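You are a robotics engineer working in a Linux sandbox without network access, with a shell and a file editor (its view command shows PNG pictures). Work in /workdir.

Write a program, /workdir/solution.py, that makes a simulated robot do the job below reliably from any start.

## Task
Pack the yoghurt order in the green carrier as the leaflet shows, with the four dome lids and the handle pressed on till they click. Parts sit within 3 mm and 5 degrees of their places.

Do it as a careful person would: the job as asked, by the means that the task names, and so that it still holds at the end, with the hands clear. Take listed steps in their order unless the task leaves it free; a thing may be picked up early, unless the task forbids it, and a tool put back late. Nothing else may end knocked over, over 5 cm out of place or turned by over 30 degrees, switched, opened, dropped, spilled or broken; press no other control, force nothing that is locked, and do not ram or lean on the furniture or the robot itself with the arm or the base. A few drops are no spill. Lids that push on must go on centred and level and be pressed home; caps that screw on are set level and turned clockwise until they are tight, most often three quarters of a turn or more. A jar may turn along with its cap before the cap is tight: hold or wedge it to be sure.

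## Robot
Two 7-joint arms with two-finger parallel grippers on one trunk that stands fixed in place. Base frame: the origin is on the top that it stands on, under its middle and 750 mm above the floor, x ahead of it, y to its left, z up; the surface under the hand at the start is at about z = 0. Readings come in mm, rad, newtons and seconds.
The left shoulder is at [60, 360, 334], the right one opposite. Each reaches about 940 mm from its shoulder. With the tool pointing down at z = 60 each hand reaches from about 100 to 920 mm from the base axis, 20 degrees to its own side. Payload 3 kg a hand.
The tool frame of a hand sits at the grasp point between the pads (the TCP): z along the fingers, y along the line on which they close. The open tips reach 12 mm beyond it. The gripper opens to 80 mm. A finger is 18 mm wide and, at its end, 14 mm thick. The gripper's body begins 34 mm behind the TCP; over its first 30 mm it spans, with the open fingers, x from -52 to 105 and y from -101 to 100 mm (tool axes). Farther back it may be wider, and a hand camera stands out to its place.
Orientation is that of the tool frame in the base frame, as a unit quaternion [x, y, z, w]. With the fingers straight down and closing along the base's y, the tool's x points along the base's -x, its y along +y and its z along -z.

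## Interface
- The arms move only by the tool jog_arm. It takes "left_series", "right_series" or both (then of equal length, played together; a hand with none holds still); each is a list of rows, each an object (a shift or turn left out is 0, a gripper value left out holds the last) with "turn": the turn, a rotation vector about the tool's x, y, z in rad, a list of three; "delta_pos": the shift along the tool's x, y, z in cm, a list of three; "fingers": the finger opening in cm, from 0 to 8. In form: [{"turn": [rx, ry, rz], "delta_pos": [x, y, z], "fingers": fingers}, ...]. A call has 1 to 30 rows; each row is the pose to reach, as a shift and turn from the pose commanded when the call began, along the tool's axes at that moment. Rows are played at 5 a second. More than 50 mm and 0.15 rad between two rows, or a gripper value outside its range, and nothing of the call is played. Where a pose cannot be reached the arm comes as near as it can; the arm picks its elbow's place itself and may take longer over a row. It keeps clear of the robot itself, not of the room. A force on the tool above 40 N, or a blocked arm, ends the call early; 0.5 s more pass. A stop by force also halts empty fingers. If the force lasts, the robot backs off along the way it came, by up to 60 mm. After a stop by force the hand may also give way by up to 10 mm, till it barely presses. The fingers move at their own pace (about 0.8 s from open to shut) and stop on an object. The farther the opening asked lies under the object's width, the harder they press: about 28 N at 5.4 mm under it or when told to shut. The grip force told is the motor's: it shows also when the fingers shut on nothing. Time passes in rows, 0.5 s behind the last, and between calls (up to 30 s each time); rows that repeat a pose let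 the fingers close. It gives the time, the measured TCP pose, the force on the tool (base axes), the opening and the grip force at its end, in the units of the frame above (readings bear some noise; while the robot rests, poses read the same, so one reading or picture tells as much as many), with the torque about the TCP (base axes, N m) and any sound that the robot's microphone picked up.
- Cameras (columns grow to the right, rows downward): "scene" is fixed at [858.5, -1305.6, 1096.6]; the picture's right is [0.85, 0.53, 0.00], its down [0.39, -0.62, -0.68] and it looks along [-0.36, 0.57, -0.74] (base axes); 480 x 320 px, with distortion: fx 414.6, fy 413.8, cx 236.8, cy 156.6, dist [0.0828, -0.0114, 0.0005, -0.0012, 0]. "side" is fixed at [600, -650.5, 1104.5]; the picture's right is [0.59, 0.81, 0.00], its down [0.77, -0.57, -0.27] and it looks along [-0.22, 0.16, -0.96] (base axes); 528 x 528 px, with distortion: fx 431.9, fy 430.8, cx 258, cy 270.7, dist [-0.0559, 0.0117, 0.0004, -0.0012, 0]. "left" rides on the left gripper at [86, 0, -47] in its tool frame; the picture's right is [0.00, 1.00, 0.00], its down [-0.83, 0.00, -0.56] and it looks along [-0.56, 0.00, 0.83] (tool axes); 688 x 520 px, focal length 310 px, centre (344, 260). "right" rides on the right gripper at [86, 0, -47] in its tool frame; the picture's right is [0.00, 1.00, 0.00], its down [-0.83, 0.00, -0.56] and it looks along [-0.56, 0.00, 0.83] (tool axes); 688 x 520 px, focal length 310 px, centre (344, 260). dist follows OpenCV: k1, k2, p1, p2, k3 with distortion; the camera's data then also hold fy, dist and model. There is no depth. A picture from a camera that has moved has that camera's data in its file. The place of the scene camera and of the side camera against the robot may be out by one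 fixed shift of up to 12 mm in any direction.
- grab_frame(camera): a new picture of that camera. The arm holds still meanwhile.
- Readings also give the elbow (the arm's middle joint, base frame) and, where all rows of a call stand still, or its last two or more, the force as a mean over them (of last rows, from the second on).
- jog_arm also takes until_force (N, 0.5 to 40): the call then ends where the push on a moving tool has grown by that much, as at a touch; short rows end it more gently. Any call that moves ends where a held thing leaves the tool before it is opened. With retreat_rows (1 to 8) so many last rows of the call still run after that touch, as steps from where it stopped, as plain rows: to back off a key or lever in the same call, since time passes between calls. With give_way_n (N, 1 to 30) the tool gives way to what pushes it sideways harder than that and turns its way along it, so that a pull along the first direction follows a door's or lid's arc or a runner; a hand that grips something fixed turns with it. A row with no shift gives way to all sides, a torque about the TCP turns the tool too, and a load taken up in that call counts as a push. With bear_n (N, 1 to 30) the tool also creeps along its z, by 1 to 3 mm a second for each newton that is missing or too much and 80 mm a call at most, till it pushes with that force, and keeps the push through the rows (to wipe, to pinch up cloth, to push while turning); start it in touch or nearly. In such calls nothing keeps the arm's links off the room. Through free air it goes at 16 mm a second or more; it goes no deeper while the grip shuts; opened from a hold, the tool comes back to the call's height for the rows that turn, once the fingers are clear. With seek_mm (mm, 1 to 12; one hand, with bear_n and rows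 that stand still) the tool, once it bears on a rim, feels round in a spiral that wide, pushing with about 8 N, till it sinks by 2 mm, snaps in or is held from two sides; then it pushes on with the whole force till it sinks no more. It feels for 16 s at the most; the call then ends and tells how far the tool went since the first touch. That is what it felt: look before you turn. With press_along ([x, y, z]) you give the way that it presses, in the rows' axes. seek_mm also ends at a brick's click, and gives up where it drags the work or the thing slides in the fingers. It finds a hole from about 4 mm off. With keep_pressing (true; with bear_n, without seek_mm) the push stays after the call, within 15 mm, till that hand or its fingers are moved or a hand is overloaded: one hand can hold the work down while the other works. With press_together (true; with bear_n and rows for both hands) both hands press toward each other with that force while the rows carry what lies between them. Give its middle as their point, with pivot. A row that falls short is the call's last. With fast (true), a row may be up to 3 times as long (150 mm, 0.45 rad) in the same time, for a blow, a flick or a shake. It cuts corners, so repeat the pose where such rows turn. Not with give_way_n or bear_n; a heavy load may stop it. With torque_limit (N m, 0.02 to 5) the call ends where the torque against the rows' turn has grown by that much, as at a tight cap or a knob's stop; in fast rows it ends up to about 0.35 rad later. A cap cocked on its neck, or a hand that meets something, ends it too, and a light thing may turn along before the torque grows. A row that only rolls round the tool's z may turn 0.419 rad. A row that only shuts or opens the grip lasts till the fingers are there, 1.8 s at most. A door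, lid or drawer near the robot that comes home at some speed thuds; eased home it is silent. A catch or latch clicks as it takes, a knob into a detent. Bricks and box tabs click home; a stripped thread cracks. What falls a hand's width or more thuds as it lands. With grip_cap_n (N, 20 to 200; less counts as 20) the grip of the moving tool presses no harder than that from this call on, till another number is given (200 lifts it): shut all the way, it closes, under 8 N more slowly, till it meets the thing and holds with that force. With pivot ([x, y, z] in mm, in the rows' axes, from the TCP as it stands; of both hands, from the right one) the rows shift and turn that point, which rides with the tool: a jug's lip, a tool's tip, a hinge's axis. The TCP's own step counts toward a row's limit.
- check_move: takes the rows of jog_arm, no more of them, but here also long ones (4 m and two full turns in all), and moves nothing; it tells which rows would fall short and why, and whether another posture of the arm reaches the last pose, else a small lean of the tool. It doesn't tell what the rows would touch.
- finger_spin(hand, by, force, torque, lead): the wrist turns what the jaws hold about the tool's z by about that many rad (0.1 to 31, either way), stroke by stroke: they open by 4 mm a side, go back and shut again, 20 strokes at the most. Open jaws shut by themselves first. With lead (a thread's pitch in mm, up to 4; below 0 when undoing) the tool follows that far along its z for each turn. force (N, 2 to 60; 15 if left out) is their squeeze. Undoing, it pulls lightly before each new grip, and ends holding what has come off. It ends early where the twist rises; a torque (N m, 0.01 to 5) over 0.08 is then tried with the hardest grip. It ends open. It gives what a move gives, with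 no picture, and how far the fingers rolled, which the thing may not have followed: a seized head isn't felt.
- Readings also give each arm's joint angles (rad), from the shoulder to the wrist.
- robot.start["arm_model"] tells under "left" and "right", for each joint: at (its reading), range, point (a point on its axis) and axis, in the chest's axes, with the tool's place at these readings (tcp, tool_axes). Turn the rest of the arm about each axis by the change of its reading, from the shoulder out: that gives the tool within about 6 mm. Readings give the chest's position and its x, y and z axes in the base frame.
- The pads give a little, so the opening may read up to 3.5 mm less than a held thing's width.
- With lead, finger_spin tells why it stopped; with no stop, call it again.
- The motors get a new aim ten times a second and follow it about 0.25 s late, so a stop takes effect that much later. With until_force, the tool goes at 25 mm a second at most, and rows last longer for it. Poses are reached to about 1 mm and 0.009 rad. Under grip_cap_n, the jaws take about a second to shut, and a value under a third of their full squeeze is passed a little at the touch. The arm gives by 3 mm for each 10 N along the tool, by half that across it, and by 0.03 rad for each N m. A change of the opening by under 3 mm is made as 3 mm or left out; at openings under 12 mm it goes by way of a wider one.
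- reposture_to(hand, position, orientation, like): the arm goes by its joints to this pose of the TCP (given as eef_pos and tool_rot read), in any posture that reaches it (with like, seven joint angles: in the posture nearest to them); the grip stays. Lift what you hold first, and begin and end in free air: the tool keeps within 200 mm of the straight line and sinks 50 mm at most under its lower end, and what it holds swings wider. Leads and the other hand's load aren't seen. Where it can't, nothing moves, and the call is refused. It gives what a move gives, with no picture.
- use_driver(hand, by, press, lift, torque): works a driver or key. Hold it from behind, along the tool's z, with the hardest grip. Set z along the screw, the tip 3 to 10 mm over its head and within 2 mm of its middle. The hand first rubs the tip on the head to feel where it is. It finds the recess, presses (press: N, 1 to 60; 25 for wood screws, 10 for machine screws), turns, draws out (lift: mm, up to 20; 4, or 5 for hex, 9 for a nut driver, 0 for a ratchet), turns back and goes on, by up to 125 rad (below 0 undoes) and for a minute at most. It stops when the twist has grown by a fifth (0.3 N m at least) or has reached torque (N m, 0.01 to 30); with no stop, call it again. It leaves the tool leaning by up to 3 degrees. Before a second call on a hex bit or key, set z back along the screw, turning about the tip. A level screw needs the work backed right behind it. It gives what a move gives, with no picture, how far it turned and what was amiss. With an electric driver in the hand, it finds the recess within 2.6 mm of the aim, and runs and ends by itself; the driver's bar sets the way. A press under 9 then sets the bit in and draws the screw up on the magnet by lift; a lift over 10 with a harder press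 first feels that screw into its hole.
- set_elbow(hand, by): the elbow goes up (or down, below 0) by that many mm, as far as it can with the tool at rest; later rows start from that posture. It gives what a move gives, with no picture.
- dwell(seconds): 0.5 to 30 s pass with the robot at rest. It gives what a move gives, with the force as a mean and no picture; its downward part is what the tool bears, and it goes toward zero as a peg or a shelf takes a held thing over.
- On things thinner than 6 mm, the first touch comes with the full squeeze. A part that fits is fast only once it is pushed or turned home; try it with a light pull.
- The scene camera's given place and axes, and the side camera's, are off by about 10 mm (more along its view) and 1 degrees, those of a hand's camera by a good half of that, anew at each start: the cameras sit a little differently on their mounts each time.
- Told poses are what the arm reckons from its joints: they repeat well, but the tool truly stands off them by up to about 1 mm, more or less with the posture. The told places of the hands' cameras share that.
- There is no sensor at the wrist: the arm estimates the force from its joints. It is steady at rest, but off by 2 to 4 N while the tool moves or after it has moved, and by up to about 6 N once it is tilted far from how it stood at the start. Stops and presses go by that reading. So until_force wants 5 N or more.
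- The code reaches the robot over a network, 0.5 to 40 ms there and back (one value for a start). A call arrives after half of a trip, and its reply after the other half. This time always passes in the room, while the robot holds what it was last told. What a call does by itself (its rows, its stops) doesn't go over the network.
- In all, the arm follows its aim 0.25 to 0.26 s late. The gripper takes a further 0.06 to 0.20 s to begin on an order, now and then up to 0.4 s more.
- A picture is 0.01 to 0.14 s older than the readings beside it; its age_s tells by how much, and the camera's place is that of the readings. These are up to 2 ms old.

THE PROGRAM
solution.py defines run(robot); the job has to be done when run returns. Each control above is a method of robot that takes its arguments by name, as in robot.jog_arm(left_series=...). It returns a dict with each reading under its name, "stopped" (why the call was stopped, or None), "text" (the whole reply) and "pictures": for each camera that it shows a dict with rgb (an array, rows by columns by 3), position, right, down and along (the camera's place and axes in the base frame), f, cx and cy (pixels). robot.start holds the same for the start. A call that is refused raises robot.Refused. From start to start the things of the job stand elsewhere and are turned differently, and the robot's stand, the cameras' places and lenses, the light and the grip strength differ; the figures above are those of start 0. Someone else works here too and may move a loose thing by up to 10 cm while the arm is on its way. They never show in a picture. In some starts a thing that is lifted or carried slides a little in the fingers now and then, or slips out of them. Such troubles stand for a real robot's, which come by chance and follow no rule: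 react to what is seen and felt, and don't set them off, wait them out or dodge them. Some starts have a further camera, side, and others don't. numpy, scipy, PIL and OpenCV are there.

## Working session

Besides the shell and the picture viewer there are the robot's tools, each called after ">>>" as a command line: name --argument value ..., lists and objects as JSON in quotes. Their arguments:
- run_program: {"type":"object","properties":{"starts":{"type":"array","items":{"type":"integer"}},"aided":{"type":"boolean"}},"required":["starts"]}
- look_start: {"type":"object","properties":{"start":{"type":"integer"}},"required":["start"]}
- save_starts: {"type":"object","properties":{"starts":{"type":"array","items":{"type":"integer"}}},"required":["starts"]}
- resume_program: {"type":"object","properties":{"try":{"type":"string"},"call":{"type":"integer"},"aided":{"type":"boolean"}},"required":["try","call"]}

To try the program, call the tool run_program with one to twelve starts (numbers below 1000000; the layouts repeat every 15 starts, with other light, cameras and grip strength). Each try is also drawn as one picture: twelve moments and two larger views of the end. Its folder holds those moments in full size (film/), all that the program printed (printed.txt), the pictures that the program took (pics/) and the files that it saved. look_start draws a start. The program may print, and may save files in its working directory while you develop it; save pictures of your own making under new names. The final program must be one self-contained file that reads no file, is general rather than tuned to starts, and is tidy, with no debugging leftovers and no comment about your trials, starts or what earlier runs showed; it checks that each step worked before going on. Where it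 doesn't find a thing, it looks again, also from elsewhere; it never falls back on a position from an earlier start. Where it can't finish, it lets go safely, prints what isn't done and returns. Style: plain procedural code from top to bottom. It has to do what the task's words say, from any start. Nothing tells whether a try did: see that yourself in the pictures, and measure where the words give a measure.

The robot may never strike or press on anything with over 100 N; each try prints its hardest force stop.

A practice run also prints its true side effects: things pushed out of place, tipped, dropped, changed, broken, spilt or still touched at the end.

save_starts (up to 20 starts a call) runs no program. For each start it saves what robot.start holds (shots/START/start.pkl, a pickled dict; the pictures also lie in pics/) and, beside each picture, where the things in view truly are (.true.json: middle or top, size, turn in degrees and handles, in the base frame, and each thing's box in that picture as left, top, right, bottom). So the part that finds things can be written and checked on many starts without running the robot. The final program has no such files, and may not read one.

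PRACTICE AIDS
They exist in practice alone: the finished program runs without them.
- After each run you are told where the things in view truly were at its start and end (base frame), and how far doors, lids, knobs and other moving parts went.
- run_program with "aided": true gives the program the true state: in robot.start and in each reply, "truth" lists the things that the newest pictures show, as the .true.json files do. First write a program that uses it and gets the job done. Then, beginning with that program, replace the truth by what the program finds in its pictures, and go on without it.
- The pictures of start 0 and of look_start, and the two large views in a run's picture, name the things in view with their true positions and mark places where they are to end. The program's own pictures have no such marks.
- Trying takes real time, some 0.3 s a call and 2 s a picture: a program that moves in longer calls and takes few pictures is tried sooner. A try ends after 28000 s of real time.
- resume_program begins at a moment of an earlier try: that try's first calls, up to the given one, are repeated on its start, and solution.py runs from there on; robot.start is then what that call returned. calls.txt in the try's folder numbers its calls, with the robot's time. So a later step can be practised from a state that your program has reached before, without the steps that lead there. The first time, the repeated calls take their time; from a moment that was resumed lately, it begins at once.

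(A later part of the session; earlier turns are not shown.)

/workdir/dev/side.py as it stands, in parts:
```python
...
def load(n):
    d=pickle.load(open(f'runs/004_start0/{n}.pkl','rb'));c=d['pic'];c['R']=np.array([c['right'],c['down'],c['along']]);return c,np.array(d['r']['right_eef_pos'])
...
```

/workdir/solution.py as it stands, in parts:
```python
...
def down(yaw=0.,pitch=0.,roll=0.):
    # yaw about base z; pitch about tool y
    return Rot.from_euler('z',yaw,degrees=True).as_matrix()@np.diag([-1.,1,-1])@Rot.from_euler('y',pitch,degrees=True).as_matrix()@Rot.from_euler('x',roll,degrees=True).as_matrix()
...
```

View /workdir/pics/m.png

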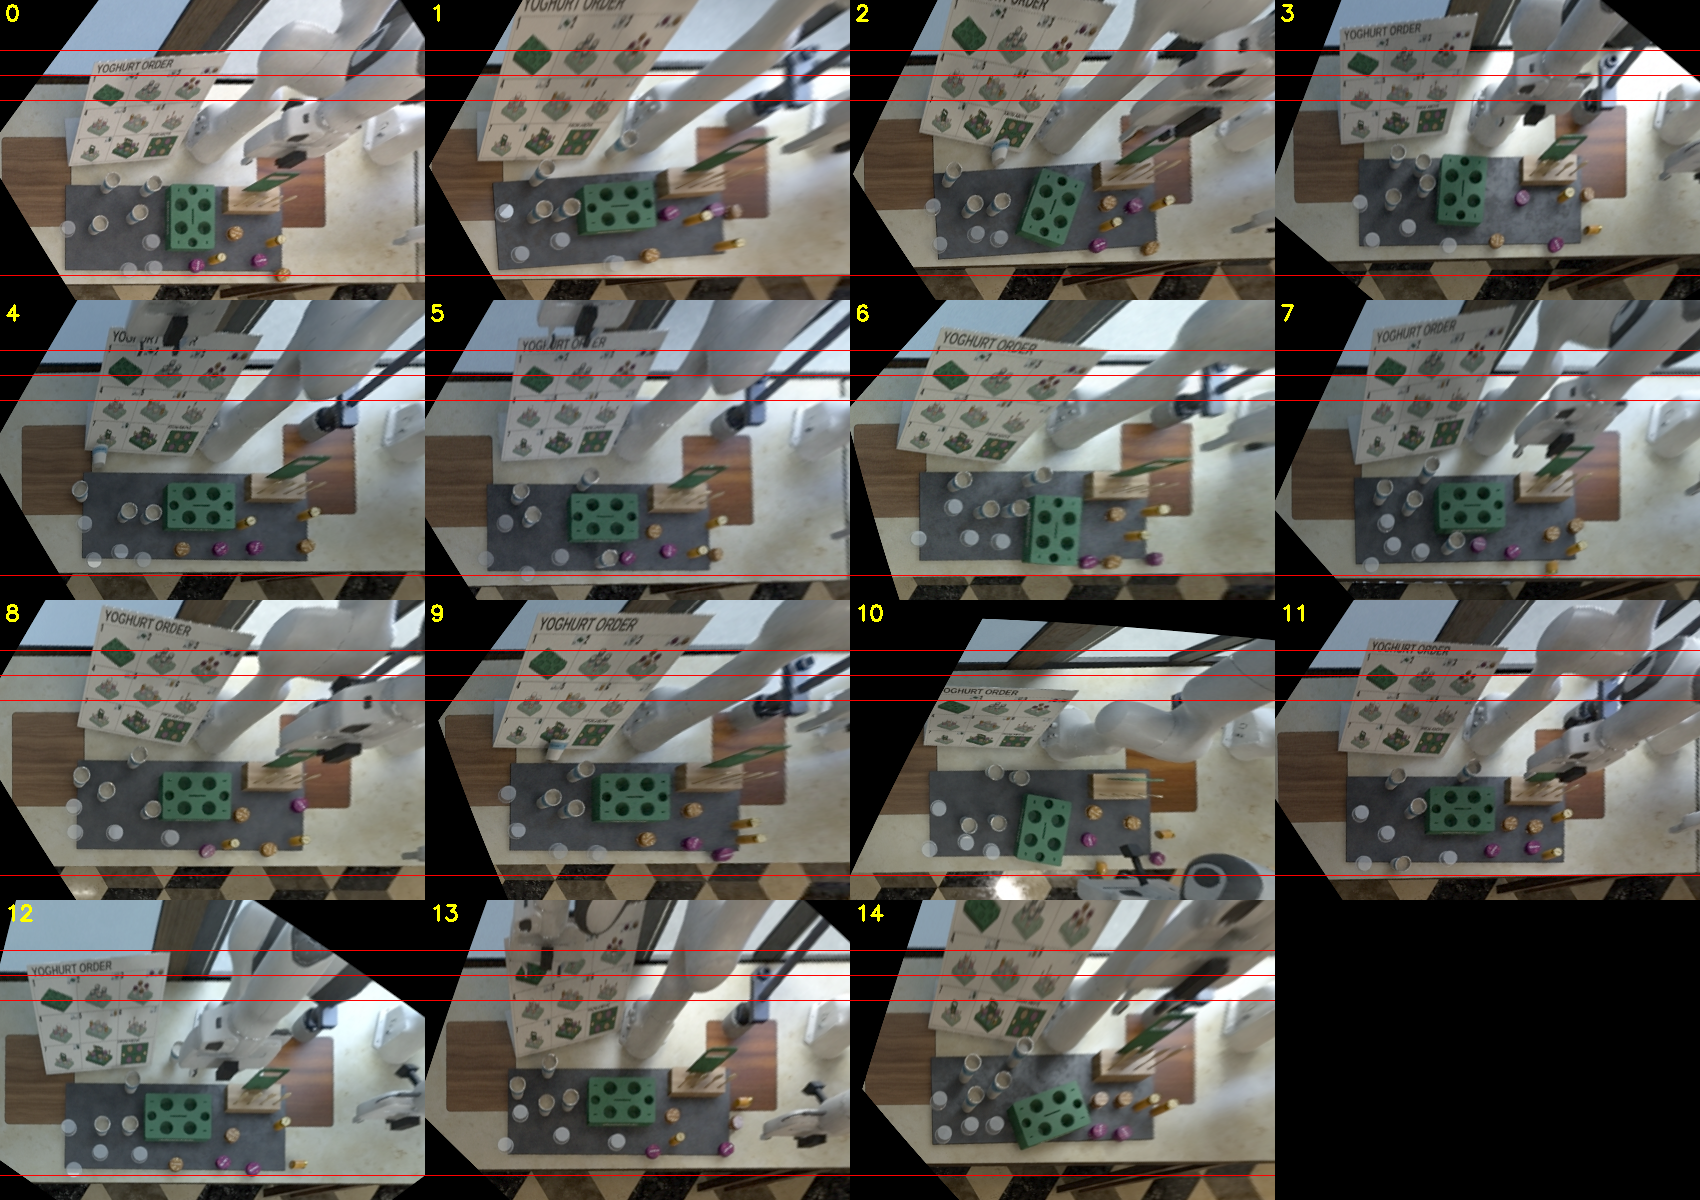

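```bash
mkdir -p /workdir/src; cd /workdir; cat > src/a_head.py <<'E'
"""Packs the yoghurt order with the right arm, guided by the camera on its hand.

Lengths are in mm. A pose is a 4 x 4 matrix in the base frame. A part's own frame sits in the
middle of its foot with z up. All that is known of the robot and the table is kept in one
dict, `world`.
"""
import cv2
import numpy as np
from scipy.spatial import cKDTree
from scipy.spatial.transform import Rotation

E
cat > src/b_geo.py <<'E'
# ---------------------------------------------------------------- poses

X, Y, Z = 0, 1, 2


def shift(x=0.0, y=0.0, z=0.0):
    pose = np.zeros(np.broadcast(x, y, z).shape + (4, 4)) + np.eye(4)
    pose[..., X, 3], pose[..., Y, 3], pose[..., Z, 3] = x, y, z
    return pose


def turn(axis, angle):
    i, j = (axis + 1) % 3, (axis + 2) % 3
    pose = np.zeros(np.shape(angle) + (4, 4)) + np.eye(4)
    pose[..., i, i] = pose[..., j, j] = np.cos(angle)
    pose[..., j, i], pose[..., i, j] = np.sin(angle), -np.sin(angle)
    return pose


def stepped(pose, step, pivot=None):
    """The pose shifted by step[:3] and turned about a pivot by the rotation vector step[3:]."""
    pivot = pose[:3, 3] if pivot is None else pivot
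    move = shift(*(pivot + step[:3]))
    move[:3, :3] = Rotation.from_rotvec(step[3:]).as_matrix()
    return move @ shift(*-pivot) @ pose


def between(start, end):
    """The shift and rotation vector that lead from one pose to another, in the first's axes."""
    move = np.linalg.inv(start) @ end
    return move[:3, 3], Rotation.from_matrix(move[:3, :3]).as_rotvec()


def carried(pose, points):
    return points @ np.swapaxes(pose[..., :3, :3], -1, -2) + pose[..., None, :3, 3]


def norm(vectors):
    return np.sqrt((vectors * vectors).sum(-1))


def tilt(pose):
    return np.degrees(np.arccos(np.clip(pose[..., Z, Z], -1, 1)))


def grid(*axes):
    return np.stack(np.meshgrid(*axes, indexing="ij"), -1).reshape(-1, len(axes))


def span(low, high, step):
    return np.linspace(low, high, int(np.ceil((high - low) / step)) + 1)


def pointing_down(yaw, lean):
    """Tool axes. At yaw 0 the camera is on the robot's side; a lean raises the camera's side."""
    return turn(Z, np.radians(yaw)) @ turn(Y, np.pi + np.radians(lean))


E
cat > src/c_arm.py <<'E'
# ---------------------------------------------------------------- the arm and its clearance

SHOULDER = np.array([60.0, -360.0, 334.0])
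JOINT_LOW = np.array([-2.862, -1.728, -2.862, 0.105, -2.862, -0.576, -3.648])
JOINT_HIGH = np.array([2.862, 1.728, 2.862, 3.037, 2.862, 3.124, 2.077])
WRIST_ROLLS = np.linspace(-3.5, 1.95, 56)
ELBOW_LIMIT = -105.0  # least x of the upper arm and elbow: a wall stands behind the robot
CAMERA = np.array([[0, -0.827, -0.562, 85.8], [1, 0, 0, 0], [0, -0.562, 0.827, -47.4], [0, 0, 0, 1]])


def arm_frames(joints):
    """Frames of the upper arm, the elbow, the wrist and the tool."""
    q = np.moveaxis(joints, -1, 0)
    upper = shift(*SHOULDER) @ turn(Z, q[0]) @ turn(Y, q[1]) @ turn(Z, q[2])
    elbow = upper @ shift(82.5, 0, 316) @ turn(Y, q[3])
    wrist = elbow @ shift(-82.5, 0, 384) @ turn(Z, q[4]) @ turn(Y, q[5])
    return upper, elbow, wrist, wrist @ shift(-88, 0, 207) @ turn(Z, q[6])


def postures(tool):
    """Joint angles that reach a tool pose, four for each wrist roll; NaN where there are none."""
    wrist = tool[..., None, :, :] @ turn(Z, -WRIST_ROLLS) @ shift(88, 0, -207)
    axes, reach = wrist[..., :3, :3], wrist[..., :3, 3] - SHOULDER
    seen = np.einsum("...ij,...i->...j", axes, reach)
    upper, fore = np.hypot(82.5, 316), np.hypot(82.5, 384)
    found = []
    with np.errstate(invalid="ignore", divide="ignore"):
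        inner = np.arccos((upper ** 2 + fore ** 2 - norm(reach) ** 2) / (2 * upper * fore))
        q4 = np.pi + np.arctan(82.5 / 316) + np.arctan(82.5 / 384) - inner
        across = 82.5 * np.cos(q4) - 316 * np.sin(q4) - 82.5
        along = 82.5 * np.sin(q4) + 316 * np.cos(q4) + 384
        for side in (1, -1):
            swing = np.arccos(along / np.hypot(seen[..., X], seen[..., Z]))
            q6 = (np.arctan2(-seen[..., X], seen[..., Z]) + side * swing + 2) % (2 * np.pi) - 2
            ahead = np.cos(q6) * seen[..., X] + np.sin(q6) * seen[..., Z]
            q5 = -np.arctan2(seen[..., Y] / across, ahead / across)
            m = axes @ (turn(Y, -q6) @ turn(Z, -q5) @ turn(Y, -q4))[..., :3, :3]
            for s in (1, -1):
                q1 = np.arctan2(s * m[..., Y, Z], s * m[..., X, Z])
                q3 = np.arctan2(s * m[..., Z, Y], -s * m[..., Z, X])
                q2 = s * np.arccos(m[..., Z, Z])
                found.append(np.stack([q1, q2, q3, q4, q5, q6, WRIST_ROLLS + 0 * q4], -1))
    return np.concatenate(found, -2)


def joint_room(joints):
    return np.nan_to_num(np.minimum(joints - JOINT_LOW, JOINT_HIGH - joints), nan=-1.0)


def arm_room(world, joints):
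    """How far the arm's links stay from the wall, the table, the things and the robot itself."""
    upper, elbow, wrist, tool = arm_frames(joints)
    wall = np.minimum(carried(upper, np.array([[0, 0, 316.0]]))[..., 0, X], elbow[..., X, 3])
    moving = np.concatenate([
        carried(elbow, np.array([[-82.5, 0, 200], [-82.5, 0, 290]])),
        carried(wrist, np.array([[0, 0, 0], [-88, 0, -25], [-88, 0, 60.0]])),
        carried(tool, np.array([[0, 65, -68], [0, -65, -68], [85, 0, -72], [0, 0, -15.0]]))], -2)
    radii = np.array([62, 70, 62, 52, 55, 42, 42, 32, 35])
    posts = np.array([[60, -360, z] for z in (40, 110, 180, 260, 334)]
                     + [[0, 0, z] for z in range(40, 800, 60)], float)
    links = carried(upper, np.array([[0, 0, 90], [0, 0, 180.0]]))
    own = np.minimum(norm(moving[..., None, :] - posts).min(-1) - 76,
                     norm(moving[..., 2:, None, :] - links[..., None, :, :]).min((-1, -2))[..., None] - 50)
    things = world["tree"].query(moving[..., :5, :])[0] - radii[:5]
    table = moving[..., :5, Z] - radii[:5] - world["floor"]
    return np.minimum.reduce([wall - ELBOW_LIMIT + 10, (own - radii).min(-1), things.min(-1), table.min(-1)])


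def hand_boxes(gap):
    """The hand as boxes in the tool frame, each from its low to its high corner; fingers first."""
    g = gap / 2
    finger = np.array([[[-9, g, -7], [9, g + 14, 12]], [[-10, g + 2, -16], [10, g + 19, -7]],
                       [[-11, g + 6, -36], [11, g + 27, -16]]])
    body = np.array([[[-22, -96, -50], [22, 96, -34]], [[-29, -103, -105], [29, 103, -44]],
                     [[-53, -19, -105], [-28, 19, -44]], [[28, -24, -105], [106, 24, -46]]])
    return np.concatenate([finger, finger * [1, -1, 1], body])


def box_corners(boxes):
    picks = grid([0, 1], [0, 1], [0, 1])
    return boxes[:, picks, [X, Y, Z]]


def hand_room(tools, boxes, cloud, floor):
    """For each tool pose, how far the boxes stay from the points of a cloud and from the floor."""
    middles, halves = boxes.mean(1), np.abs(boxes[:, 1] - boxes[:, 0]) / 2
    corners = box_corners(boxes).reshape(-1, 3)
    low, high = corners.min(0) - 30, corners.max(0) + 30
    room = []
    for tool in tools.reshape(-1, 4, 4):
        points = (cloud - tool[:3, 3]) @ tool[:3, :3]
        points = points[((points > low) & (points < high)).all(1)]
        beyond = np.abs(points[:, None] - middles) - halves
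        gaps = norm(np.maximum(beyond, 0)) + np.minimum(beyond.max(-1), 0)
        room.append(min(gaps.min(initial=30), carried(tool, corners)[:, Z].min() - floor))
    return np.reshape(room, tools.shape[:-2])


def best_posture(world, tools, near):
    """A posture at the first tool pose from which the others can be reached, and its cost."""
    joints = postures(tools)
    room = joint_room(joints)
    margin = np.minimum(room[0].min(-1), room[:, :, 3:].min((0, 2)))
    usable = np.flatnonzero(margin > 0.05)
    if len(usable) == 0:
        return None, np.inf
    joints, margin = joints[:, usable], margin[usable]
    clear = arm_room(world, joints).min(0)
    cost = (40 * np.maximum(0.25 - margin, 0) ** 2 / 0.25 + np.maximum(50 - clear, 0) / 20
            + np.abs(joints[0]) @ [0.1, 0, 0.35, 0, 0.5, 0, 0] + np.abs(joints[0] - near).sum(-1) / 10)
    cost[clear < 10] = np.inf
    return joints[0, np.argmin(cost)], cost.min()


def way_is_clear(world, start, end, room):
    """Whether the arm can go straight from one posture to another, the tool staying fairly level."""
    share = np.linspace(0, 1, int(np.abs(end - start).max() / 0.06) + 3)[:, None]
    joints = start + share * (end - start)
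    tools = arm_frames(joints)[3]
    path = tools[:, :3, 3]
    leans = 180 - tilt(tools)
    if (norm(path - path[0] - share * (path[-1] - path[0])).max() > 130
            or path[:, Z].min() < min(path[0, Z], path[-1, Z]) - 35
            or leans.max() > max(leans[0], leans[-1], 40) + 10):
        return False
    ease = np.minimum(norm(path - path[0]) / 8 + room[0], norm(path - path[-1]) / 8 + room[1])
    arm = arm_room(world, joints)
    return ((arm >= min(arm[0], arm[-1], 20) - 5).all()
            and (hand_room(tools, moving_boxes(world), world["cloud"], world["floor"]) >= np.minimum(ease, 15)).all())


def find_way(world, goal):
    """Postures to pass through to the goal posture, or None."""
    start = np.array(world["reading"]["right_joint angles"])
    ends = arm_frames(np.array([start, goal]))[3]
    first, last = hand_room(ends, moving_boxes(world), world["cloud"], world["floor"]) - 3
    if way_is_clear(world, start, goal, (first, last)):
        return [goal]
    from_start, to_goal = [], []
    for attempt in range(400):
        via = random_posture(world, start, goal, 0.3 + attempt / 100)
        if via is None:
            continue
        if way_is_clear(world, start, via, (first, 15)):
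            if way_is_clear(world, via, goal, (15, last)):
                return [via, goal]
            from_start.append(via)
            for other in to_goal[:6]:
                if way_is_clear(world, via, other, (15, 15)):
                    return [via, other, goal]
        elif way_is_clear(world, via, goal, (15, last)):
            to_goal.append(via)
            for other in from_start[:6]:
                if way_is_clear(world, other, via, (15, 15)):
                    return [other, via, goal]
    return None


def random_posture(world, start, goal, spread):
    """A posture somewhere above the way between two others."""
    random = world["random"]
    middle = start + random.uniform(0, 1) * (goal - start)
    tool = arm_frames(middle)[3]
    tool[Z, 3] = max(arm_frames(np.array([start, goal]))[3][:, Z, 3].min(), tool[Z, 3])
    lift = [40, 0, 70, 0, 0, 0] + random.normal(0, [50, 50, 40, 0.15, 0.15, 0.3])
    joints = postures(stepped(tool, spread * lift + [0, 0, 25, 0, 0, 0]))
    joints = joints[joint_room(joints).min(-1) > 0.06]
    if len(joints) == 0:
        return None
    return joints[np.argmin(norm(joints - middle))]


E
cat > src/d_move.py <<'E'
# ---------------------------------------------------------------- moving


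def note(world, reply):
    """Keeps a reply's readings, and tells whether its move ran to the end."""
    world["reading"] = reply
    world["clicks"] += "snap" in str(reply.get("heard", ""))
    shift_off, turn_off = between(world["aim"], tool_pose(world))
    if reply["stopped"] or norm(shift_off) > 2.5 or norm(turn_off) > 0.025:
        world["aim"] = tool_pose(world)
        return False
    return True


def tool_pose(world, hand="right"):
    pose = shift(*world["reading"][hand + "_eef_pos"])
    pose[:3, :3] = Rotation.from_quat(world["reading"][hand + "_tool_rot"]).as_matrix()
    return pose


def finger_gap(world):
    return world["reading"]["right_finger_gap"]


def straight_rows(start, end, step):
    move, spin = between(start, end)
    count = int(min(max(norm(move) / step, norm(spin) / 0.12), 29)) + 1
    return [{"delta_pos": list(move * i / count / 10), "turn": list(spin * i / count)}
            for i in range(1, count + 1)]


def glide(world, target, step=25, **options):
    """Moves the tool along a straight line, and tells whether it got there."""
    rows = straight_rows(world["aim"], target, step)
    world["aim"] = target
    return note(world, world["robot"].jog_arm(right_series=rows, **options))


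def set_fingers(world, gap, force=20):
    rows = [{"fingers": gap / 10}] * 2
    note(world, world["robot"].jog_arm(right_series=rows, grip_cap_n=force))


def travel(world, goal):
    """Takes the arm through free air to a posture, and tells whether it got there."""
    way = find_way(world, goal)
    for joints in way or []:
        tool = arm_frames(joints)[3]
        try:
            reply = world["robot"].reposture_to(
                hand="right", position=list(tool[:3, 3]), like=list(joints),
                orientation=list(Rotation.from_matrix(tool[:3, :3]).as_quat()))
        except world["robot"].Refused:
            return False
        world["aim"] = tool
        if not note(world, reply):
            return False
    return way is not None


def park_left_arm(world):
    """Takes the left hand up and away to its own side."""
    for place in (None, (500, 350)):
        start = tool_pose(world, "left")
        end = start.copy()
        end[:3, 3] = *(place or start[:2, 3]), 350
        note(world, world["robot"].jog_arm(left_series=straight_rows(start, end, 40)))
    return tool_pose(world, "left")[Y, 3] > 250


E
cat > dev/survey.py <<'E'
import pickle,time
def moving_boxes(world): return hand_boxes(80)
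def view_pose(target,dist,yaw,lean,row=0.12):
    R=pointing_down(yaw,lean)
    return shift(*target)@R@shift(*-(CAMERA@[0,-row*dist,dist,1])[:3])
def run(robot):
    np.set_printoptions(precision=2,suppress=True,linewidth=200)
    w=dict(robot=robot,reading=robot.start,clicks=0,floor=160,cloud=np.zeros((1,3)),random=np.random.default_rng(0))
    w['tree']=cKDTree(w['cloud']);w['aim']=tool_pose(w)
    print(park_left_arm(w))
    import os
    if w['aim'][2,3]<320: glide(w,shift(z=330-w['aim'][2,3])@w['aim'])
    out=[];truth={}
    def look(*a):
        t0=time.time()
        T=view_pose(*a)
        q,c=best_posture(w,T[None],np.array(w['reading']['right_joint angles']))
        if q is None or c==np.inf: print('no posture',a,T[:3,3]);return
        ok=travel(w,q)
        r=robot.grab_frame(camera='right')
        print(a,T[:3,3],q,'%.2f'%c,ok,np.array(w['reading']['right_joint angles'])-q,w['reading']['t'],'%.1f'%(time.time()-t0))
        out.append(dict(pic=r['pictures']['right'],truth=r.get('truth'),r={k:v for k,v in w['reading'].items() if k not in('pictures','truth')},aim=T))
    for a in [((330,-830,20),380,-45,28),((200,-760,20),380,-25,48),((400,-680,20),370,-25,30),((200,-560,20),380,-10,50),((400,-480,20),370,-10,30),((400,-280,20),370,10,30),((280,-190,20),370,5,48),((430,-90,20),370,30,30)]:
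        look(*a)
    C=[t for t in robot.start['truth'] if 'carrier' in t['name']][0]['centre'];C=(C[0],C[1],42)
    for a in [(C,290,0,34),(C,290,70,25),(C,290,-80,25),(C,310,170,-8),(C,300,-20,55)]:
        look(*a)
    pickle.dump(dict(views=out,start={k:v for k,v in robot.start.items() if k!='pictures'}),open('survey.pkl','wb'))
E
cat src/a_head.py src/b_geo.py src/c_arm.py src/d_move.py dev/survey.py > solution.py
cat > dev/t3.py <<'E'
exec(open('solution.py').read())
np.set_printoptions(precision=2,suppress=True,linewidth=200)
import sys; sys.path.insert(0,'dev'); import base0
print(np.abs(pointing_down(30,20)[:3,:3]-base0.down(30,20)).max())
w=dict(floor=160,cloud=np.zeros((1,3)),random=np.random.default_rng(0));w['tree']=cKDTree(w['cloud'])
for s in range(15):
    r=pickle.load(open('shots/%d/start.pkl'%s,'rb'));q=np.array(r['right_joint angles']);w['reading']=dict(r)
    print(s,arm_frames(q)[3][:3,3]-r['right_eef_pos'],arm_room(w,q))
    C=[t for t in __import__('json').load(open('shots/%d/pics/000_scene.true.json'%s))['things'] if 'carrier' in t['name']][0]['centre'];C=(C[0],C[1],42)
    for a in [((330,-830,20),380,-45,28),((200,-760,20),380,-25,48),((400,-680,20),370,-25,30),((200,-560,20),380,-10,50),((400,-480,20),370,-10,30),((400,-280,20),370,10,30),((280,-190,20),370,5,48),((430,-90,20),370,30,30),(C,290,0,34),(C,290,70,25),(C,290,-80,25),(C,310,170,-8),(C,300,-20,55)]:
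        t0=time.time();T=view_pose(*a);g,c=best_posture(w,T[None],q)
        if g is None or c==np.inf: print('  none',a,T[:3,3]);continue
        way=find_way(w,g)
        if s in(0,9,13) or way is None: print('  ',a,T[:3,3],g,'%.2f'%c,way and len(way),np.abs(arm_frames(g)[3]-T).max()<1e-6,'%.2f'%(time.time()-t0))
        q=g;w['reading']['right_joint angles']=q
E
python dev/t3.py
```

```text
1.1102230246251565e-16
0 [ 0.25 -0.23  0.46] -14.16306157128642
   ((330, -830, 20), 380, -45, 28) [ 370.88 -870.88  320.53] [-0.9   0.5  -0.12  1.36 -0.05  1.76 -0.23] 0.55 1 True 0.01
   ((200, -760, 20), 380, -25, 48) [ 342.39 -826.4   282.63] [-0.89  0.53  0.01  1.47 -0.35  1.91 -0.43] 0.36 1 True 0.00
   ((400, -680, 20), 370, -25, 30) [ 461.44 -708.65  308.27] [-0.59  0.3  -0.09  1.7  -0.1   1.66 -0.23] 0.30 1 True 0.00
   ((200, -560, 20), 380, -10, 50) [ 363.65 -588.86  276.99] [-0.96  0.1   0.46  2.12 -0.28  1.77 -0.23] 0.58 1 True 0.00
   ((400, -480, 20), 370, -10, 30) [ 466.76 -491.77  308.27] [-1.67 -0.05  1.38  2.1  -0.02  1.57 -0.13] 0.90 1 True 0.00
   ((400, -280, 20), 370, 10, 30) [ 466.76 -268.23  308.27] [-0.96 -0.09  1.15  2.13  0.08  1.57 -0.03] 0.66 1 True 0.00
   ((280, -190, 20), 370, 5, 48) [ 432.97 -176.62  273.21] [0.03 0.2  0.34 2.   0.16 1.76 0.27] 0.48 1 True 0.00
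   ((430, -90, 20), 370, 30, 30) [488.71 -56.1  308.27] [ 0.62  0.29 -0.02  1.71  0.04  1.67  0.07] 0.26 1 True 0.00
   ((363.0, -453.0, 42), 290, 0, 34) [ 441.42 -453.    244.81] [-1.23  0.02  1.05  2.26 -0.12  1.46 -0.13] 0.98 1 True 0.00
   ((363.0, -453.0, 42), 290, 70, 25) [ 378.64 -410.03  254.58] [-1.16 -1.3   1.24  2.74  0.75  1.28 -1.91] 1.41 1 True 0.01
   ((363.0, -453.0, 42), 290, -80, 25) [ 370.94 -498.03  254.58] [-0.5  -0.35 -0.07  2.63  0.32  1.18  0.66] 0.84 1 True 0.01
   ((363.0, -453.0, 42), 310, 170, -8) [ 450.73 -468.47  261.62] [-0.17 -0.26 -0.09  2.52 -0.04  1.02 -3.2 ] 0.57 1 True 0.01
   ((363.0, -453.0, 42), 300, -20, 55) [ 504.48 -504.49  212.16] [-0.19  0.53 -0.16  1.69  0.07  1.89 -0.03] 0.70 1 True 0.01
1 [ 0.01 -0.04  0.33] 49.77696097846078
2 [-0.1  -0.25  0.13] -6.2148400893217115
3 [-0.42 -0.35  0.12] -43.52545550501554
4 [-0.43  0.15  0.46] 171.7505455611934
5 [-0.11 -0.18  0.22] 172.10117621999203
6 [-0.28 -0.58  0.02] -66.5301800258026
7 [-0.52  0.32 -0.06] 13.083307683849313
8 [-0.46  0.35 -0.22] -80.21600656027638
9 [ 0.27 -0.31  0.91] -95.18497076196172
   ((330, -830, 20), 380, -45, 28) [ 370.88 -870.88  320.53] [-0.9   0.5  -0.12  1.36 -0.05  1.76 -0.23] 0.61 1 True 0.00
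   ((200, -760, 20), 380, -25, 48) [ 342.39 -826.4   282.63] [-0.89  0.53  0.01  1.47 -0.35  1.91 -0.43] 0.36 1 True 0.00
   ((400, -680, 20), 370, -25, 30) [ 461.44 -708.65  308.27] [-0.59  0.3  -0.09  1.7  -0.1   1.66 -0.23] 0.30 1 True 0.00
   ((200, -560, 20), 380, -10, 50) [ 363.65 -588.86  276.99] [-0.96  0.1   0.46  2.12 -0.28  1.77 -0.23] 0.58 1 True 0.00
   ((400, -480, 20), 370, -10, 30) [ 466.76 -491.77  308.27] [-1.67 -0.05  1.38  2.1  -0.02  1.57 -0.13] 0.90 1 True 0.00
   ((400, -280, 20), 370, 10, 30) [ 466.76 -268.23  308.27] [-0.96 -0.09  1.15  2.13  0.08  1.57 -0.03] 0.66 1 True 0.00
   ((280, -190, 20), 370, 5, 48) [ 432.97 -176.62  273.21] [0.03 0.2  0.34 2.   0.16 1.76 0.27] 0.48 1 True 0.00
   ((430, -90, 20), 370, 30, 30) [488.71 -56.1  308.27] [ 0.62  0.29 -0.02  1.71  0.04  1.67  0.07] 0.26 1 True 0.00
   ((320.0, -450.0, 42), 290, 0, 34) [ 398.42 -450.    244.81] [ 0.02 -0.11 -0.22  2.4  -0.13  1.44 -0.13] 0.39 1 True 0.00
   ((320.0, -450.0, 42), 290, 70, 25) [ 335.64 -407.03  254.58] [ 1.2  -1.23 -1.    2.79 -1.07  1.85 -0.33] 1.51 2 True 0.01
   ((320.0, -450.0, 42), 290, -80, 25) [ 327.94 -495.03  254.58] [-0.74 -0.48  0.1   2.73  0.35  1.24  0.56] 0.96 2 True 0.01
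   ((320.0, -450.0, 42), 310, 170, -8) [ 407.73 -465.47  261.62] [-0.45 -0.4   0.16  2.65  0.05  1.03 -3.3 ] 0.62 1 True 0.01
   ((320.0, -450.0, 42), 300, -20, 55) [ 461.48 -501.49  212.16] [-0.22  0.41 -0.14  1.88  0.04  1.82 -0.03] 0.71 1 True 0.01
10 [-0.34 -0.76  0.2 ] 32.81420705920627
11 [ 0.14 -0.2   0.54] -1.9517510443130845
12 [-0.34 -0.49  0.57] 43.519340584236915
13 [-0.84 -0.06 -0.26] 170.32065140999828
   ((330, -830, 20), 380, -45, 28) [ 370.88 -870.88  320.53] [-0.9   0.5  -0.12  1.36 -0.05  1.76 -0.23] 0.66 1 True 0.00
   ((200, -760, 20), 380, -25, 48) [ 342.39 -826.4   282.63] [-0.89  0.53  0.01  1.47 -0.35  1.91 -0.43] 0.36 1 True 0.00
   ((400, -680, 20), 370, -25, 30) [ 461.44 -708.65  308.27] [-0.59  0.3  -0.09  1.7  -0.1   1.66 -0.23] 0.30 1 True 0.00
   ((200, -560, 20), 380, -10, 50) [ 363.65 -588.86  276.99] [-0.96  0.1   0.46  2.12 -0.28  1.77 -0.23] 0.58 1 True 0.00
   ((400, -480, 20), 370, -10, 30) [ 466.76 -491.77  308.27] [-1.67 -0.05  1.38  2.1  -0.02  1.57 -0.13] 0.90 1 True 0.00
   ((400, -280, 20), 370, 10, 30) [ 466.76 -268.23  308.27] [-0.96 -0.09  1.15  2.13  0.08  1.57 -0.03] 0.66 1 True 0.00
   ((280, -190, 20), 370, 5, 48) [ 432.97 -176.62  273.21] [0.03 0.2  0.34 2.   0.16 1.76 0.27] 0.48 1 True 0.00
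   ((430, -90, 20), 370, 30, 30) [488.71 -56.1  308.27] [ 0.62  0.29 -0.02  1.71  0.04  1.67  0.07] 0.26 1 True 0.00
   ((318.0, -455.0, 42), 290, 0, 34) [ 396.42 -455.    244.81] [ 0.1  -0.12 -0.3   2.41 -0.14  1.44 -0.13] 0.44 1 True 0.00
   ((318.0, -455.0, 42), 290, 70, 25) [ 333.64 -412.03  254.58] [ 1.2  -1.27 -1.01  2.8  -1.08  1.88 -0.33] 1.52 2 True 0.01
   ((318.0, -455.0, 42), 290, -80, 25) [ 325.94 -500.03  254.58] [-0.72 -0.47  0.07  2.73  0.34  1.24  0.56] 0.95 2 True 0.03
   ((318.0, -455.0, 42), 310, 170, -8) [ 405.73 -470.47  261.62] [-0.43 -0.4   0.13  2.65  0.03  1.03 -3.3 ] 0.59 1 True 0.01
   ((318.0, -455.0, 42), 300, -20, 55) [ 459.48 -506.49  212.16] [-0.25  0.41 -0.11  1.88  0.02  1.82 -0.03] 0.68 1 True 0.01
14 [-0.75 -0.3  -0.39] 7.83319511032451
```

```bash
cd /workdir; sed -i 's/np.linspace(-3.5, 1.95, 56)/np.linspace(-3.5, 1.95, 130)/' src/c_arm.py; cat src/a_head.py src/b_geo.py src/c_arm.py src/d_move.py dev/survey.py > solution.py
```

```text
(no output)
```

>>> run_program --starts '[0,4,9]' --aided true

```text
start 0: the program ran to its end; ended at 38 s after 28 calls; force stops 0; side effects: none; picture: runs/005_start0/film.png
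truly, at the start (base frame, mm): pot carrier middle [363.0, -453.0, 25.0], turned 180.0 degrees; yoghurt pot middle [239.0, -776.0, 38.0], turned -170.0 degrees; granola tub middle [582.0, -78.0, 16.0], turned 133.0 degrees; birch spoon middle [320.0, -285.0, 62.0], turned 90.0 degrees; yoghurt pot middle [251.0, -619.0, 38.0], turned -94.0 degrees; berry tub middle [549.0, -423.0, 19.0], turned 169.0 degrees; birch spoon middle [320.0, -235.0, 62.0], turned 90.0 degrees; yoghurt pot middle [361.0, -673.0, 38.0], turned 96.0 degrees; granola tub middle [421.0, -271.0, 19.0], turned -105.0 degrees; birch spoon middle [320.0, -185.0, 62.0], turned 90.0 degrees; yoghurt pot middle [404.0, -824.0, 38.0], turned -175.0 degrees; berry tub middle [528.0, -175.0, 19.0], turned -81.0 degrees; birch spoon middle [320.0, -135.0, 62.0], turned 90.0 degrees; honey portion middle [454.0, -119.0, 31.0], turned -180.0 degrees; honey portion middle [524.0, -351.0, 31.0], turned -13.0 degrees; dome lid middle [570.0, -689.0, 19.0], turned 67.0 degrees
truly, at the end (base frame, mm): pot carrier middle [363.0, -453.0, 25.0], turned 180.0 degrees; yoghurt pot middle [239.0, -776.0, 38.0], turned -170.0 degrees; granola tub middle [582.0, -78.0, 16.0], turned 133.0 degrees; birch spoon middle [320.0, -285.0, 62.0], turned 90.0 degrees; yoghurt pot middle [251.0, -619.0, 38.0], turned -94.0 degrees; berry tub middle [549.0, -423.0, 19.0], turned 169.0 degrees; birch spoon middle [320.0, -235.0, 62.0], turned 90.0 degrees; yoghurt pot middle [361.0, -673.0, 38.0], turned 96.0 degrees; granola tub middle [421.0, -271.0, 19.0], turned -105.0 degrees; birch spoon middle [320.0, -185.0, 62.0], turned 90.0 degrees; yoghurt pot middle [404.0, -824.0, 38.0], turned -175.0 degrees; berry tub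 middle [528.0, -175.0, 19.0], turned -81.0 degrees; birch spoon middle [320.0, -135.0, 62.0], turned 90.0 degrees; honey portion middle [454.0, -119.0, 31.0], turned -180.0 degrees; honey portion middle [524.0, -351.0, 31.0], turned -13.0 degrees; dome lid middle [570.0, -689.0, 19.0], turned 67.0 degrees
True
((330, -830, 20), 380, -45, 28) [ 370.88 -870.88  320.53] [-0.97  0.5  -0.02  1.36 -0.09  1.76 -0.2 ] 0.54 True [ 0.03  0.   -0.03 -0.01  0.02  0.01 -0.01] 6.8 1.6
((200, -760, 20), 380, -25, 48) [ 342.39 -826.4   282.63] [-0.81  0.53 -0.1   1.47 -0.32  1.9  -0.46] 0.37 True [-0.01 -0.    0.02 -0.   -0.    0.    0.  ] 8.1 1.0
((400, -680, 20), 370, -25, 30) [ 461.44 -708.65  308.27] [-0.71  0.3   0.04  1.7  -0.13  1.66 -0.2 ] 0.29 True [ 0.02 -0.   -0.02  0.    0.01 -0.01 -0.  ] 9.9 1.0
((200, -560, 20), 380, -10, 50) [ 363.65 -588.86  276.99] [-0.74  0.1   0.24  2.12 -0.27  1.77 -0.25] 0.41 True [ 0.07 -0.   -0.07  0.    0.01 -0.   -0.  ] 12.1 1.3
((400, -480, 20), 370, -10, 30) [ 466.76 -491.77  308.27] [-1.59 -0.03  1.29  2.1  -0.03  1.57 -0.12] 0.90 True [ 0.51  0.02 -0.51 -0.   -0.02  0.    0.02] 14.6 1.2
((400, -280, 20), 370, 10, 30) [ 466.76 -268.23  308.27] [-0.54 -0.05  0.75  2.13  0.04  1.57  0.01] 0.42 True [-0.01  0.    0.01 -0.    0.   -0.    0.  ] 16.2 1.0
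((280, -190, 20), 370, 5, 48) [ 432.97 -176.62  273.21] [0.07 0.19 0.3  2.   0.17 1.76 0.26] 0.40 True [ 0.  0. -0.  0. -0.  0. -0.] 17.9 1.4
((430, -90, 20), 370, 30, 30) [488.71 -56.1  308.27] [0.5  0.29 0.11 1.71 0.02 1.67 0.09] 0.24 True [ 0.  0.  0. -0. -0.  0.  0.] 19.3 1.0
((363.0, -453.0, 42), 290, 0, 34) [ 441.42 -453.    244.81] [ 1.01  0.03 -1.2   2.26 -0.09  1.46 -0.16] 0.89 True [-0.07 -0.01  0.06  0.   -0.01 -0.   -0.  ] 22.2 1.6
((363.0, -453.0, 42), 290, 70, 25) [ 378.64 -410.03  254.58] [ 0.97 -0.76 -0.87  2.72 -0.9   1.44 -0.54] 1.12 True [-0.05  0.04  0.05  0.01  0.03 -0.04 -0.03] 24.1 1.6
((363.0, -453.0, 42), 290, -80, 25) [ 370.94 -498.03  254.58] [-0.16 -0.39 -0.41  2.64  0.2   1.15  0.77] 0.71 True [-0.01  0.    0.01  0.    0.   -0.   -0.  ] 26.7 1.4
((363.0, -453.0, 42), 310, 170, -8) [ 450.73 -468.47  261.62] [-0.18 -0.26 -0.09  2.52 -0.04  1.02 -3.2 ] 0.56 True [ 0.06 -0.   -0.05 -0.   -0.02  0.    0.02] 32.7 2.5
((363.0, -453.0, 42), 300, -20, 55) [ 504.48 -504.49  212.16] [-0.29  0.52 -0.04  1.69  0.03  1.89  0.01] 0.67 True [ 0.03  0.   -0.04  0.    0.01 -0.   -0.01] 37.7 2.2

start 4: the program ran to its end; ended at 41 s after 31 calls; force stops 0; side effects: none; picture: runs/005_start4/film.png
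truly, at the start (base frame, mm): pot carrier middle [323.0, -461.0, 25.0], turned 90.0 degrees; yoghurt pot middle [127.0, -837.0, 25.0], turned -81.0 degrees; granola tub middle [482.0, -520.0, 19.0], turned -93.0 degrees; birch spoon middle [275.0, -246.0, 62.0], turned 90.0 degrees; yoghurt pot middle [273.0, -910.0, 35.0], turned -176.0 degrees; berry tub middle [480.0, -376.0, 19.0], turned 123.0 degrees; birch spoon middle [275.0, -196.0, 62.0], turned 90.0 degrees; yoghurt pot middle [361.0, -652.0, 38.0], turned 87.0 degrees; granola tub middle [468.0, -52.0, 19.0], turned -143.0 degrees; birch spoon middle [275.0, -146.0, 62.0], turned 90.0 degrees; yoghurt pot middle [354.0, -740.0, 38.0], turned -62.0 degrees; berry tub middle [475.0, -245.0, 19.0], turned -21.0 degrees; birch spoon middle [276.0, -96.0, 62.0], turned 90.0 degrees; honey portion middle [350.0, -54.0, 31.0], turned 110.0 degrees; honey portion middle [384.0, -288.0, 31.0], turned 113.0 degrees; dome lid middle [524.0, -667.0, 18.0], turned 70.0 degrees
truly, at the end (base frame, mm): pot carrier middle [323.0, -461.0, 25.0], turned 90.0 degrees; yoghurt pot middle [127.0, -837.0, 25.0], turned -81.0 degrees; granola tub middle [482.0, -520.0, 19.0], turned -93.0 degrees; birch spoon middle [275.0, -246.0, 62.0], turned 90.0 degrees; yoghurt pot middle [273.0, -910.0, 35.0], turned -176.0 degrees; berry tub middle [480.0, -376.0, 19.0], turned 123.0 degrees; birch spoon middle [275.0, -196.0, 62.0], turned 90.0 degrees; yoghurt pot middle [361.0, -652.0, 38.0], turned 87.0 degrees; granola tub middle [468.0, -52.0, 19.0], turned -143.0 degrees; birch spoon middle [275.0, -146.0, 62.0], turned 90.0 degrees; yoghurt pot middle [354.0, -740.0, 38.0], turned -62.0 degrees; berry tub middle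 [475.0, -245.0, 19.0], turned -21.0 degrees; birch spoon middle [276.0, -96.0, 62.0], turned 90.0 degrees; honey portion middle [350.0, -54.0, 31.0], turned 110.0 degrees; honey portion middle [384.0, -288.0, 31.0], turned 113.0 degrees; dome lid middle [524.0, -667.0, 18.0], turned 70.0 degrees
True
((330, -830, 20), 380, -45, 28) [ 370.88 -870.88  320.53] [-0.97  0.5  -0.02  1.36 -0.09  1.76 -0.2 ] 0.62 True [-0.01  0.    0.01 -0.   -0.    0.    0.  ] 6.4 1.5
((200, -760, 20), 380, -25, 48) [ 342.39 -826.4   282.63] [-0.81  0.53 -0.1   1.47 -0.32  1.9  -0.46] 0.37 True [-0.02  0.    0.02 -0.   -0.01  0.01  0.01] 8.2 1.1
((400, -680, 20), 370, -25, 30) [ 461.44 -708.65  308.27] [-0.71  0.3   0.04  1.7  -0.13  1.66 -0.2 ] 0.29 True [ 0.01  0.   -0.01 -0.    0.    0.    0.  ] 10.1 1.0
((200, -560, 20), 380, -10, 50) [ 363.65 -588.86  276.99] [-0.74  0.1   0.24  2.12 -0.27  1.77 -0.25] 0.41 True [ 0.14 -0.   -0.15  0.    0.01 -0.01 -0.02] 11.6 1.0
((400, -480, 20), 370, -10, 30) [ 466.76 -491.77  308.27] [-1.59 -0.03  1.29  2.1  -0.03  1.57 -0.12] 0.92 True [ 0.09  0.02 -0.08 -0.   -0.02  0.    0.01] 14.0 1.1
((400, -280, 20), 370, 10, 30) [ 466.76 -268.23  308.27] [-0.54 -0.05  0.75  2.13  0.04  1.57  0.01] 0.51 True [ 0.03 -0.   -0.03  0.   -0.   -0.    0.  ] 16.4 1.2
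((280, -190, 20), 370, 5, 48) [ 432.97 -176.62  273.21] [0.07 0.19 0.3  2.   0.17 1.76 0.26] 0.39 True [-0.   -0.    0.    0.   -0.   -0.01  0.  ] 18.1 1.1
((430, -90, 20), 370, 30, 30) [488.71 -56.1  308.27] [0.5  0.29 0.11 1.71 0.02 1.67 0.09] 0.24 True [-0.01  0.    0.01  0.   -0.   -0.   -0.  ] 19.5 0.9
((323.0, -461.0, 42), 290, 0, 34) [ 401.42 -461.    244.81] [-0.16 -0.1  -0.06  2.39 -0.13  1.43 -0.16] 0.35 True [-0. -0. -0.  0.  0. -0.  0.] 21.4 1.2
((323.0, -461.0, 42), 290, 70, 25) [ 338.64 -418.03  254.58] [ 1.15 -1.21 -1.    2.79 -1.08  1.82 -0.37] 1.54 True [-0.01  0.02  0.01  0.    0.   -0.02 -0.01] 24.9 1.9
((323.0, -461.0, 42), 290, -80, 25) [ 330.94 -506.03  254.58] [-0.5  -0.45 -0.16  2.71  0.25  1.21  0.64] 0.85 True [ 0.01  0.   -0.01 -0.   -0.    0.    0.  ] 30.0 2.4
((323.0, -461.0, 42), 310, 170, -8) [ 410.73 -476.47  261.62] [-0.38 -0.37  0.07  2.63  0.    1.02 -3.29] 0.55 True [ 0.05 -0.   -0.05  0.   -0.02  0.    0.02] 36.1 2.6
((323.0, -461.0, 42), 300, -20, 55) [ 464.48 -512.49  212.16] [-0.4   0.42  0.05  1.85 -0.02  1.83  0.01] 0.64 True [ 0.03 -0.   -0.04 -0.    0.01  0.   -0.01] 41.2 2.1

start 9: the program ran to its end; ended at 44 s after 31 calls; force stops 0; side effects: none; picture: runs/005_start9/film.png
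truly, at the start (base frame, mm): pot carrier middle [320.0, -450.0, 25.0], turned 90.0 degrees; yoghurt pot middle [230.0, -650.0, 38.0], turned 90.0 degrees; granola tub middle [473.0, -384.0, 19.0], turned 130.0 degrees; birch spoon middle [270.0, -235.0, 62.0], turned 90.0 degrees; yoghurt pot middle [145.0, -733.0, 34.0], turned -90.0 degrees; berry tub middle [489.0, -216.0, 19.0], turned -25.0 degrees; birch spoon middle [270.0, -185.0, 62.0], turned 90.0 degrees; yoghurt pot middle [370.0, -684.0, 38.0], turned -15.0 degrees; granola tub middle [363.0, -216.0, 19.0], turned 15.0 degrees; birch spoon middle [270.0, -135.0, 62.0], turned 90.0 degrees; yoghurt pot middle [332.0, -765.0, 38.0], turned 96.0 degrees; berry tub middle [528.0, -96.0, 16.0], turned -76.0 degrees; birch spoon middle [270.0, -85.0, 62.0], turned 90.0 degrees; honey portion middle [415.0, -36.0, 31.0], turned 59.0 degrees; honey portion middle [472.0, -17.0, 31.0], turned 2.0 degrees; dome lid middle [527.0, -561.0, 17.0], turned 36.0 degrees
truly, at the end (base frame, mm): pot carrier middle [320.0, -450.0, 25.0], turned 90.0 degrees; yoghurt pot middle [230.0, -650.0, 38.0], turned 90.0 degrees; granola tub middle [473.0, -384.0, 19.0], turned 130.0 degrees; birch spoon middle [270.0, -235.0, 62.0], turned 90.0 degrees; yoghurt pot middle [145.0, -733.0, 34.0], turned -90.0 degrees; berry tub middle [489.0, -216.0, 19.0], turned -25.0 degrees; birch spoon middle [270.0, -185.0, 62.0], turned 90.0 degrees; yoghurt pot middle [370.0, -684.0, 38.0], turned -15.0 degrees; granola tub middle [363.0, -216.0, 19.0], turned 15.0 degrees; birch spoon middle [270.0, -135.0, 62.0], turned 90.0 degrees; yoghurt pot middle [332.0, -765.0, 38.0], turned 96.0 degrees; berry tub middle [528.0, -96.0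, 16.0], turned -76.0 degrees; birch spoon middle [270.0, -85.0, 62.0], turned 90.0 degrees; honey portion middle [415.0, -36.0, 31.0], turned 59.0 degrees; honey portion middle [472.0, -17.0, 31.0], turned 2.0 degrees; dome lid middle [527.0, -561.0, 17.0], turned 36.0 degrees
True
((330, -830, 20), 380, -45, 28) [ 370.88 -870.88  320.53] [-0.85  0.5  -0.19  1.36 -0.03  1.76 -0.25] 0.61 True [ 0.03  0.   -0.04  0.    0.02 -0.   -0.02] 7.0 1.6
((200, -760, 20), 380, -25, 48) [ 342.39 -826.4   282.63] [-0.81  0.53 -0.1   1.47 -0.32  1.9  -0.46] 0.36 True [ 0.02  0.   -0.03  0.    0.01 -0.   -0.01] 8.1 0.8
((400, -680, 20), 370, -25, 30) [ 461.44 -708.65  308.27] [-0.71  0.3   0.04  1.7  -0.13  1.66 -0.2 ] 0.29 True [-0.01 -0.    0.01  0.   -0.    0.    0.  ] 10.0 1.0
((200, -560, 20), 380, -10, 50) [ 363.65 -588.86  276.99] [-0.74  0.1   0.24  2.12 -0.27  1.77 -0.25] 0.40 True [ 0.13 -0.   -0.13 -0.    0.   -0.   -0.01] 11.6 0.9
((400, -480, 20), 370, -10, 30) [ 466.76 -491.77  308.27] [-1.59 -0.03  1.29  2.1  -0.03  1.57 -0.12] 0.92 True [ 0.06  0.01 -0.06 -0.   -0.01  0.    0.  ] 13.9 1.3
((400, -280, 20), 370, 10, 30) [ 466.76 -268.23  308.27] [-0.54 -0.05  0.75  2.13  0.04  1.57  0.01] 0.51 True [-0.04  0.    0.04 -0.    0.    0.    0.  ] 17.0 1.4
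((280, -190, 20), 370, 5, 48) [ 432.97 -176.62  273.21] [0.07 0.19 0.3  2.   0.17 1.76 0.26] 0.40 True [ 0. -0. -0.  0. -0. -0. -0.] 18.7 1.0
((430, -90, 20), 370, 30, 30) [488.71 -56.1  308.27] [0.5  0.29 0.11 1.71 0.02 1.67 0.09] 0.24 True [ 0.    0.   -0.01 -0.    0.    0.   -0.  ] 20.1 1.0
((320.0, -450.0, 42), 290, 0, 34) [ 398.42 -450.    244.81] [-0.34 -0.11  0.14  2.4  -0.1   1.43 -0.16] 0.39 True [ 0.02  0.   -0.02 -0.    0.    0.    0.  ] 22.9 1.3
((320.0, -450.0, 42), 290, 70, 25) [ 335.64 -407.03  254.58] [ 1.13 -1.14 -0.96  2.8  -1.03  1.76 -0.37] 1.54 True [ 0. -0. -0.  0. -0.  0.  0.] 27.5 2.1
((320.0, -450.0, 42), 290, -80, 25) [ 327.94 -495.03  254.58] [-0.64 -0.48  0.01  2.74  0.32  1.23  0.6 ] 0.86 True [ 0.01  0.   -0.02 -0.   -0.    0.    0.  ] 32.5 2.6
((320.0, -450.0, 42), 310, 170, -8) [ 407.73 -465.47  261.62] [-0.29 -0.39  0.01  2.65 -0.02  1.03 -3.25] 0.53 True [ 0.06 -0.   -0.05 -0.   -0.03  0.    0.02] 38.4 2.5
((320.0, -450.0, 42), 300, -20, 55) [ 461.48 -501.49  212.16] [-0.35  0.41  0.    1.88  0.01  1.82  0.01] 0.62 True [ 0.03 -0.   -0.04  0.    0.01  0.   -0.01] 43.5 2.1
```

```bash
ls /workdir/runs
```

```text
002_start0
003_start0
004_start0
005_start0
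005_start4
005_start9
```

```bash
cd /workdir; sed -i 's/^        print(a,T.*/        if not ok: print("travel failed",a)/' dev/survey.py; cat src/a_head.py src/b_geo.py src/c_arm.py src/d_move.py dev/survey.py > solution.py
```

```text
(no output)
```

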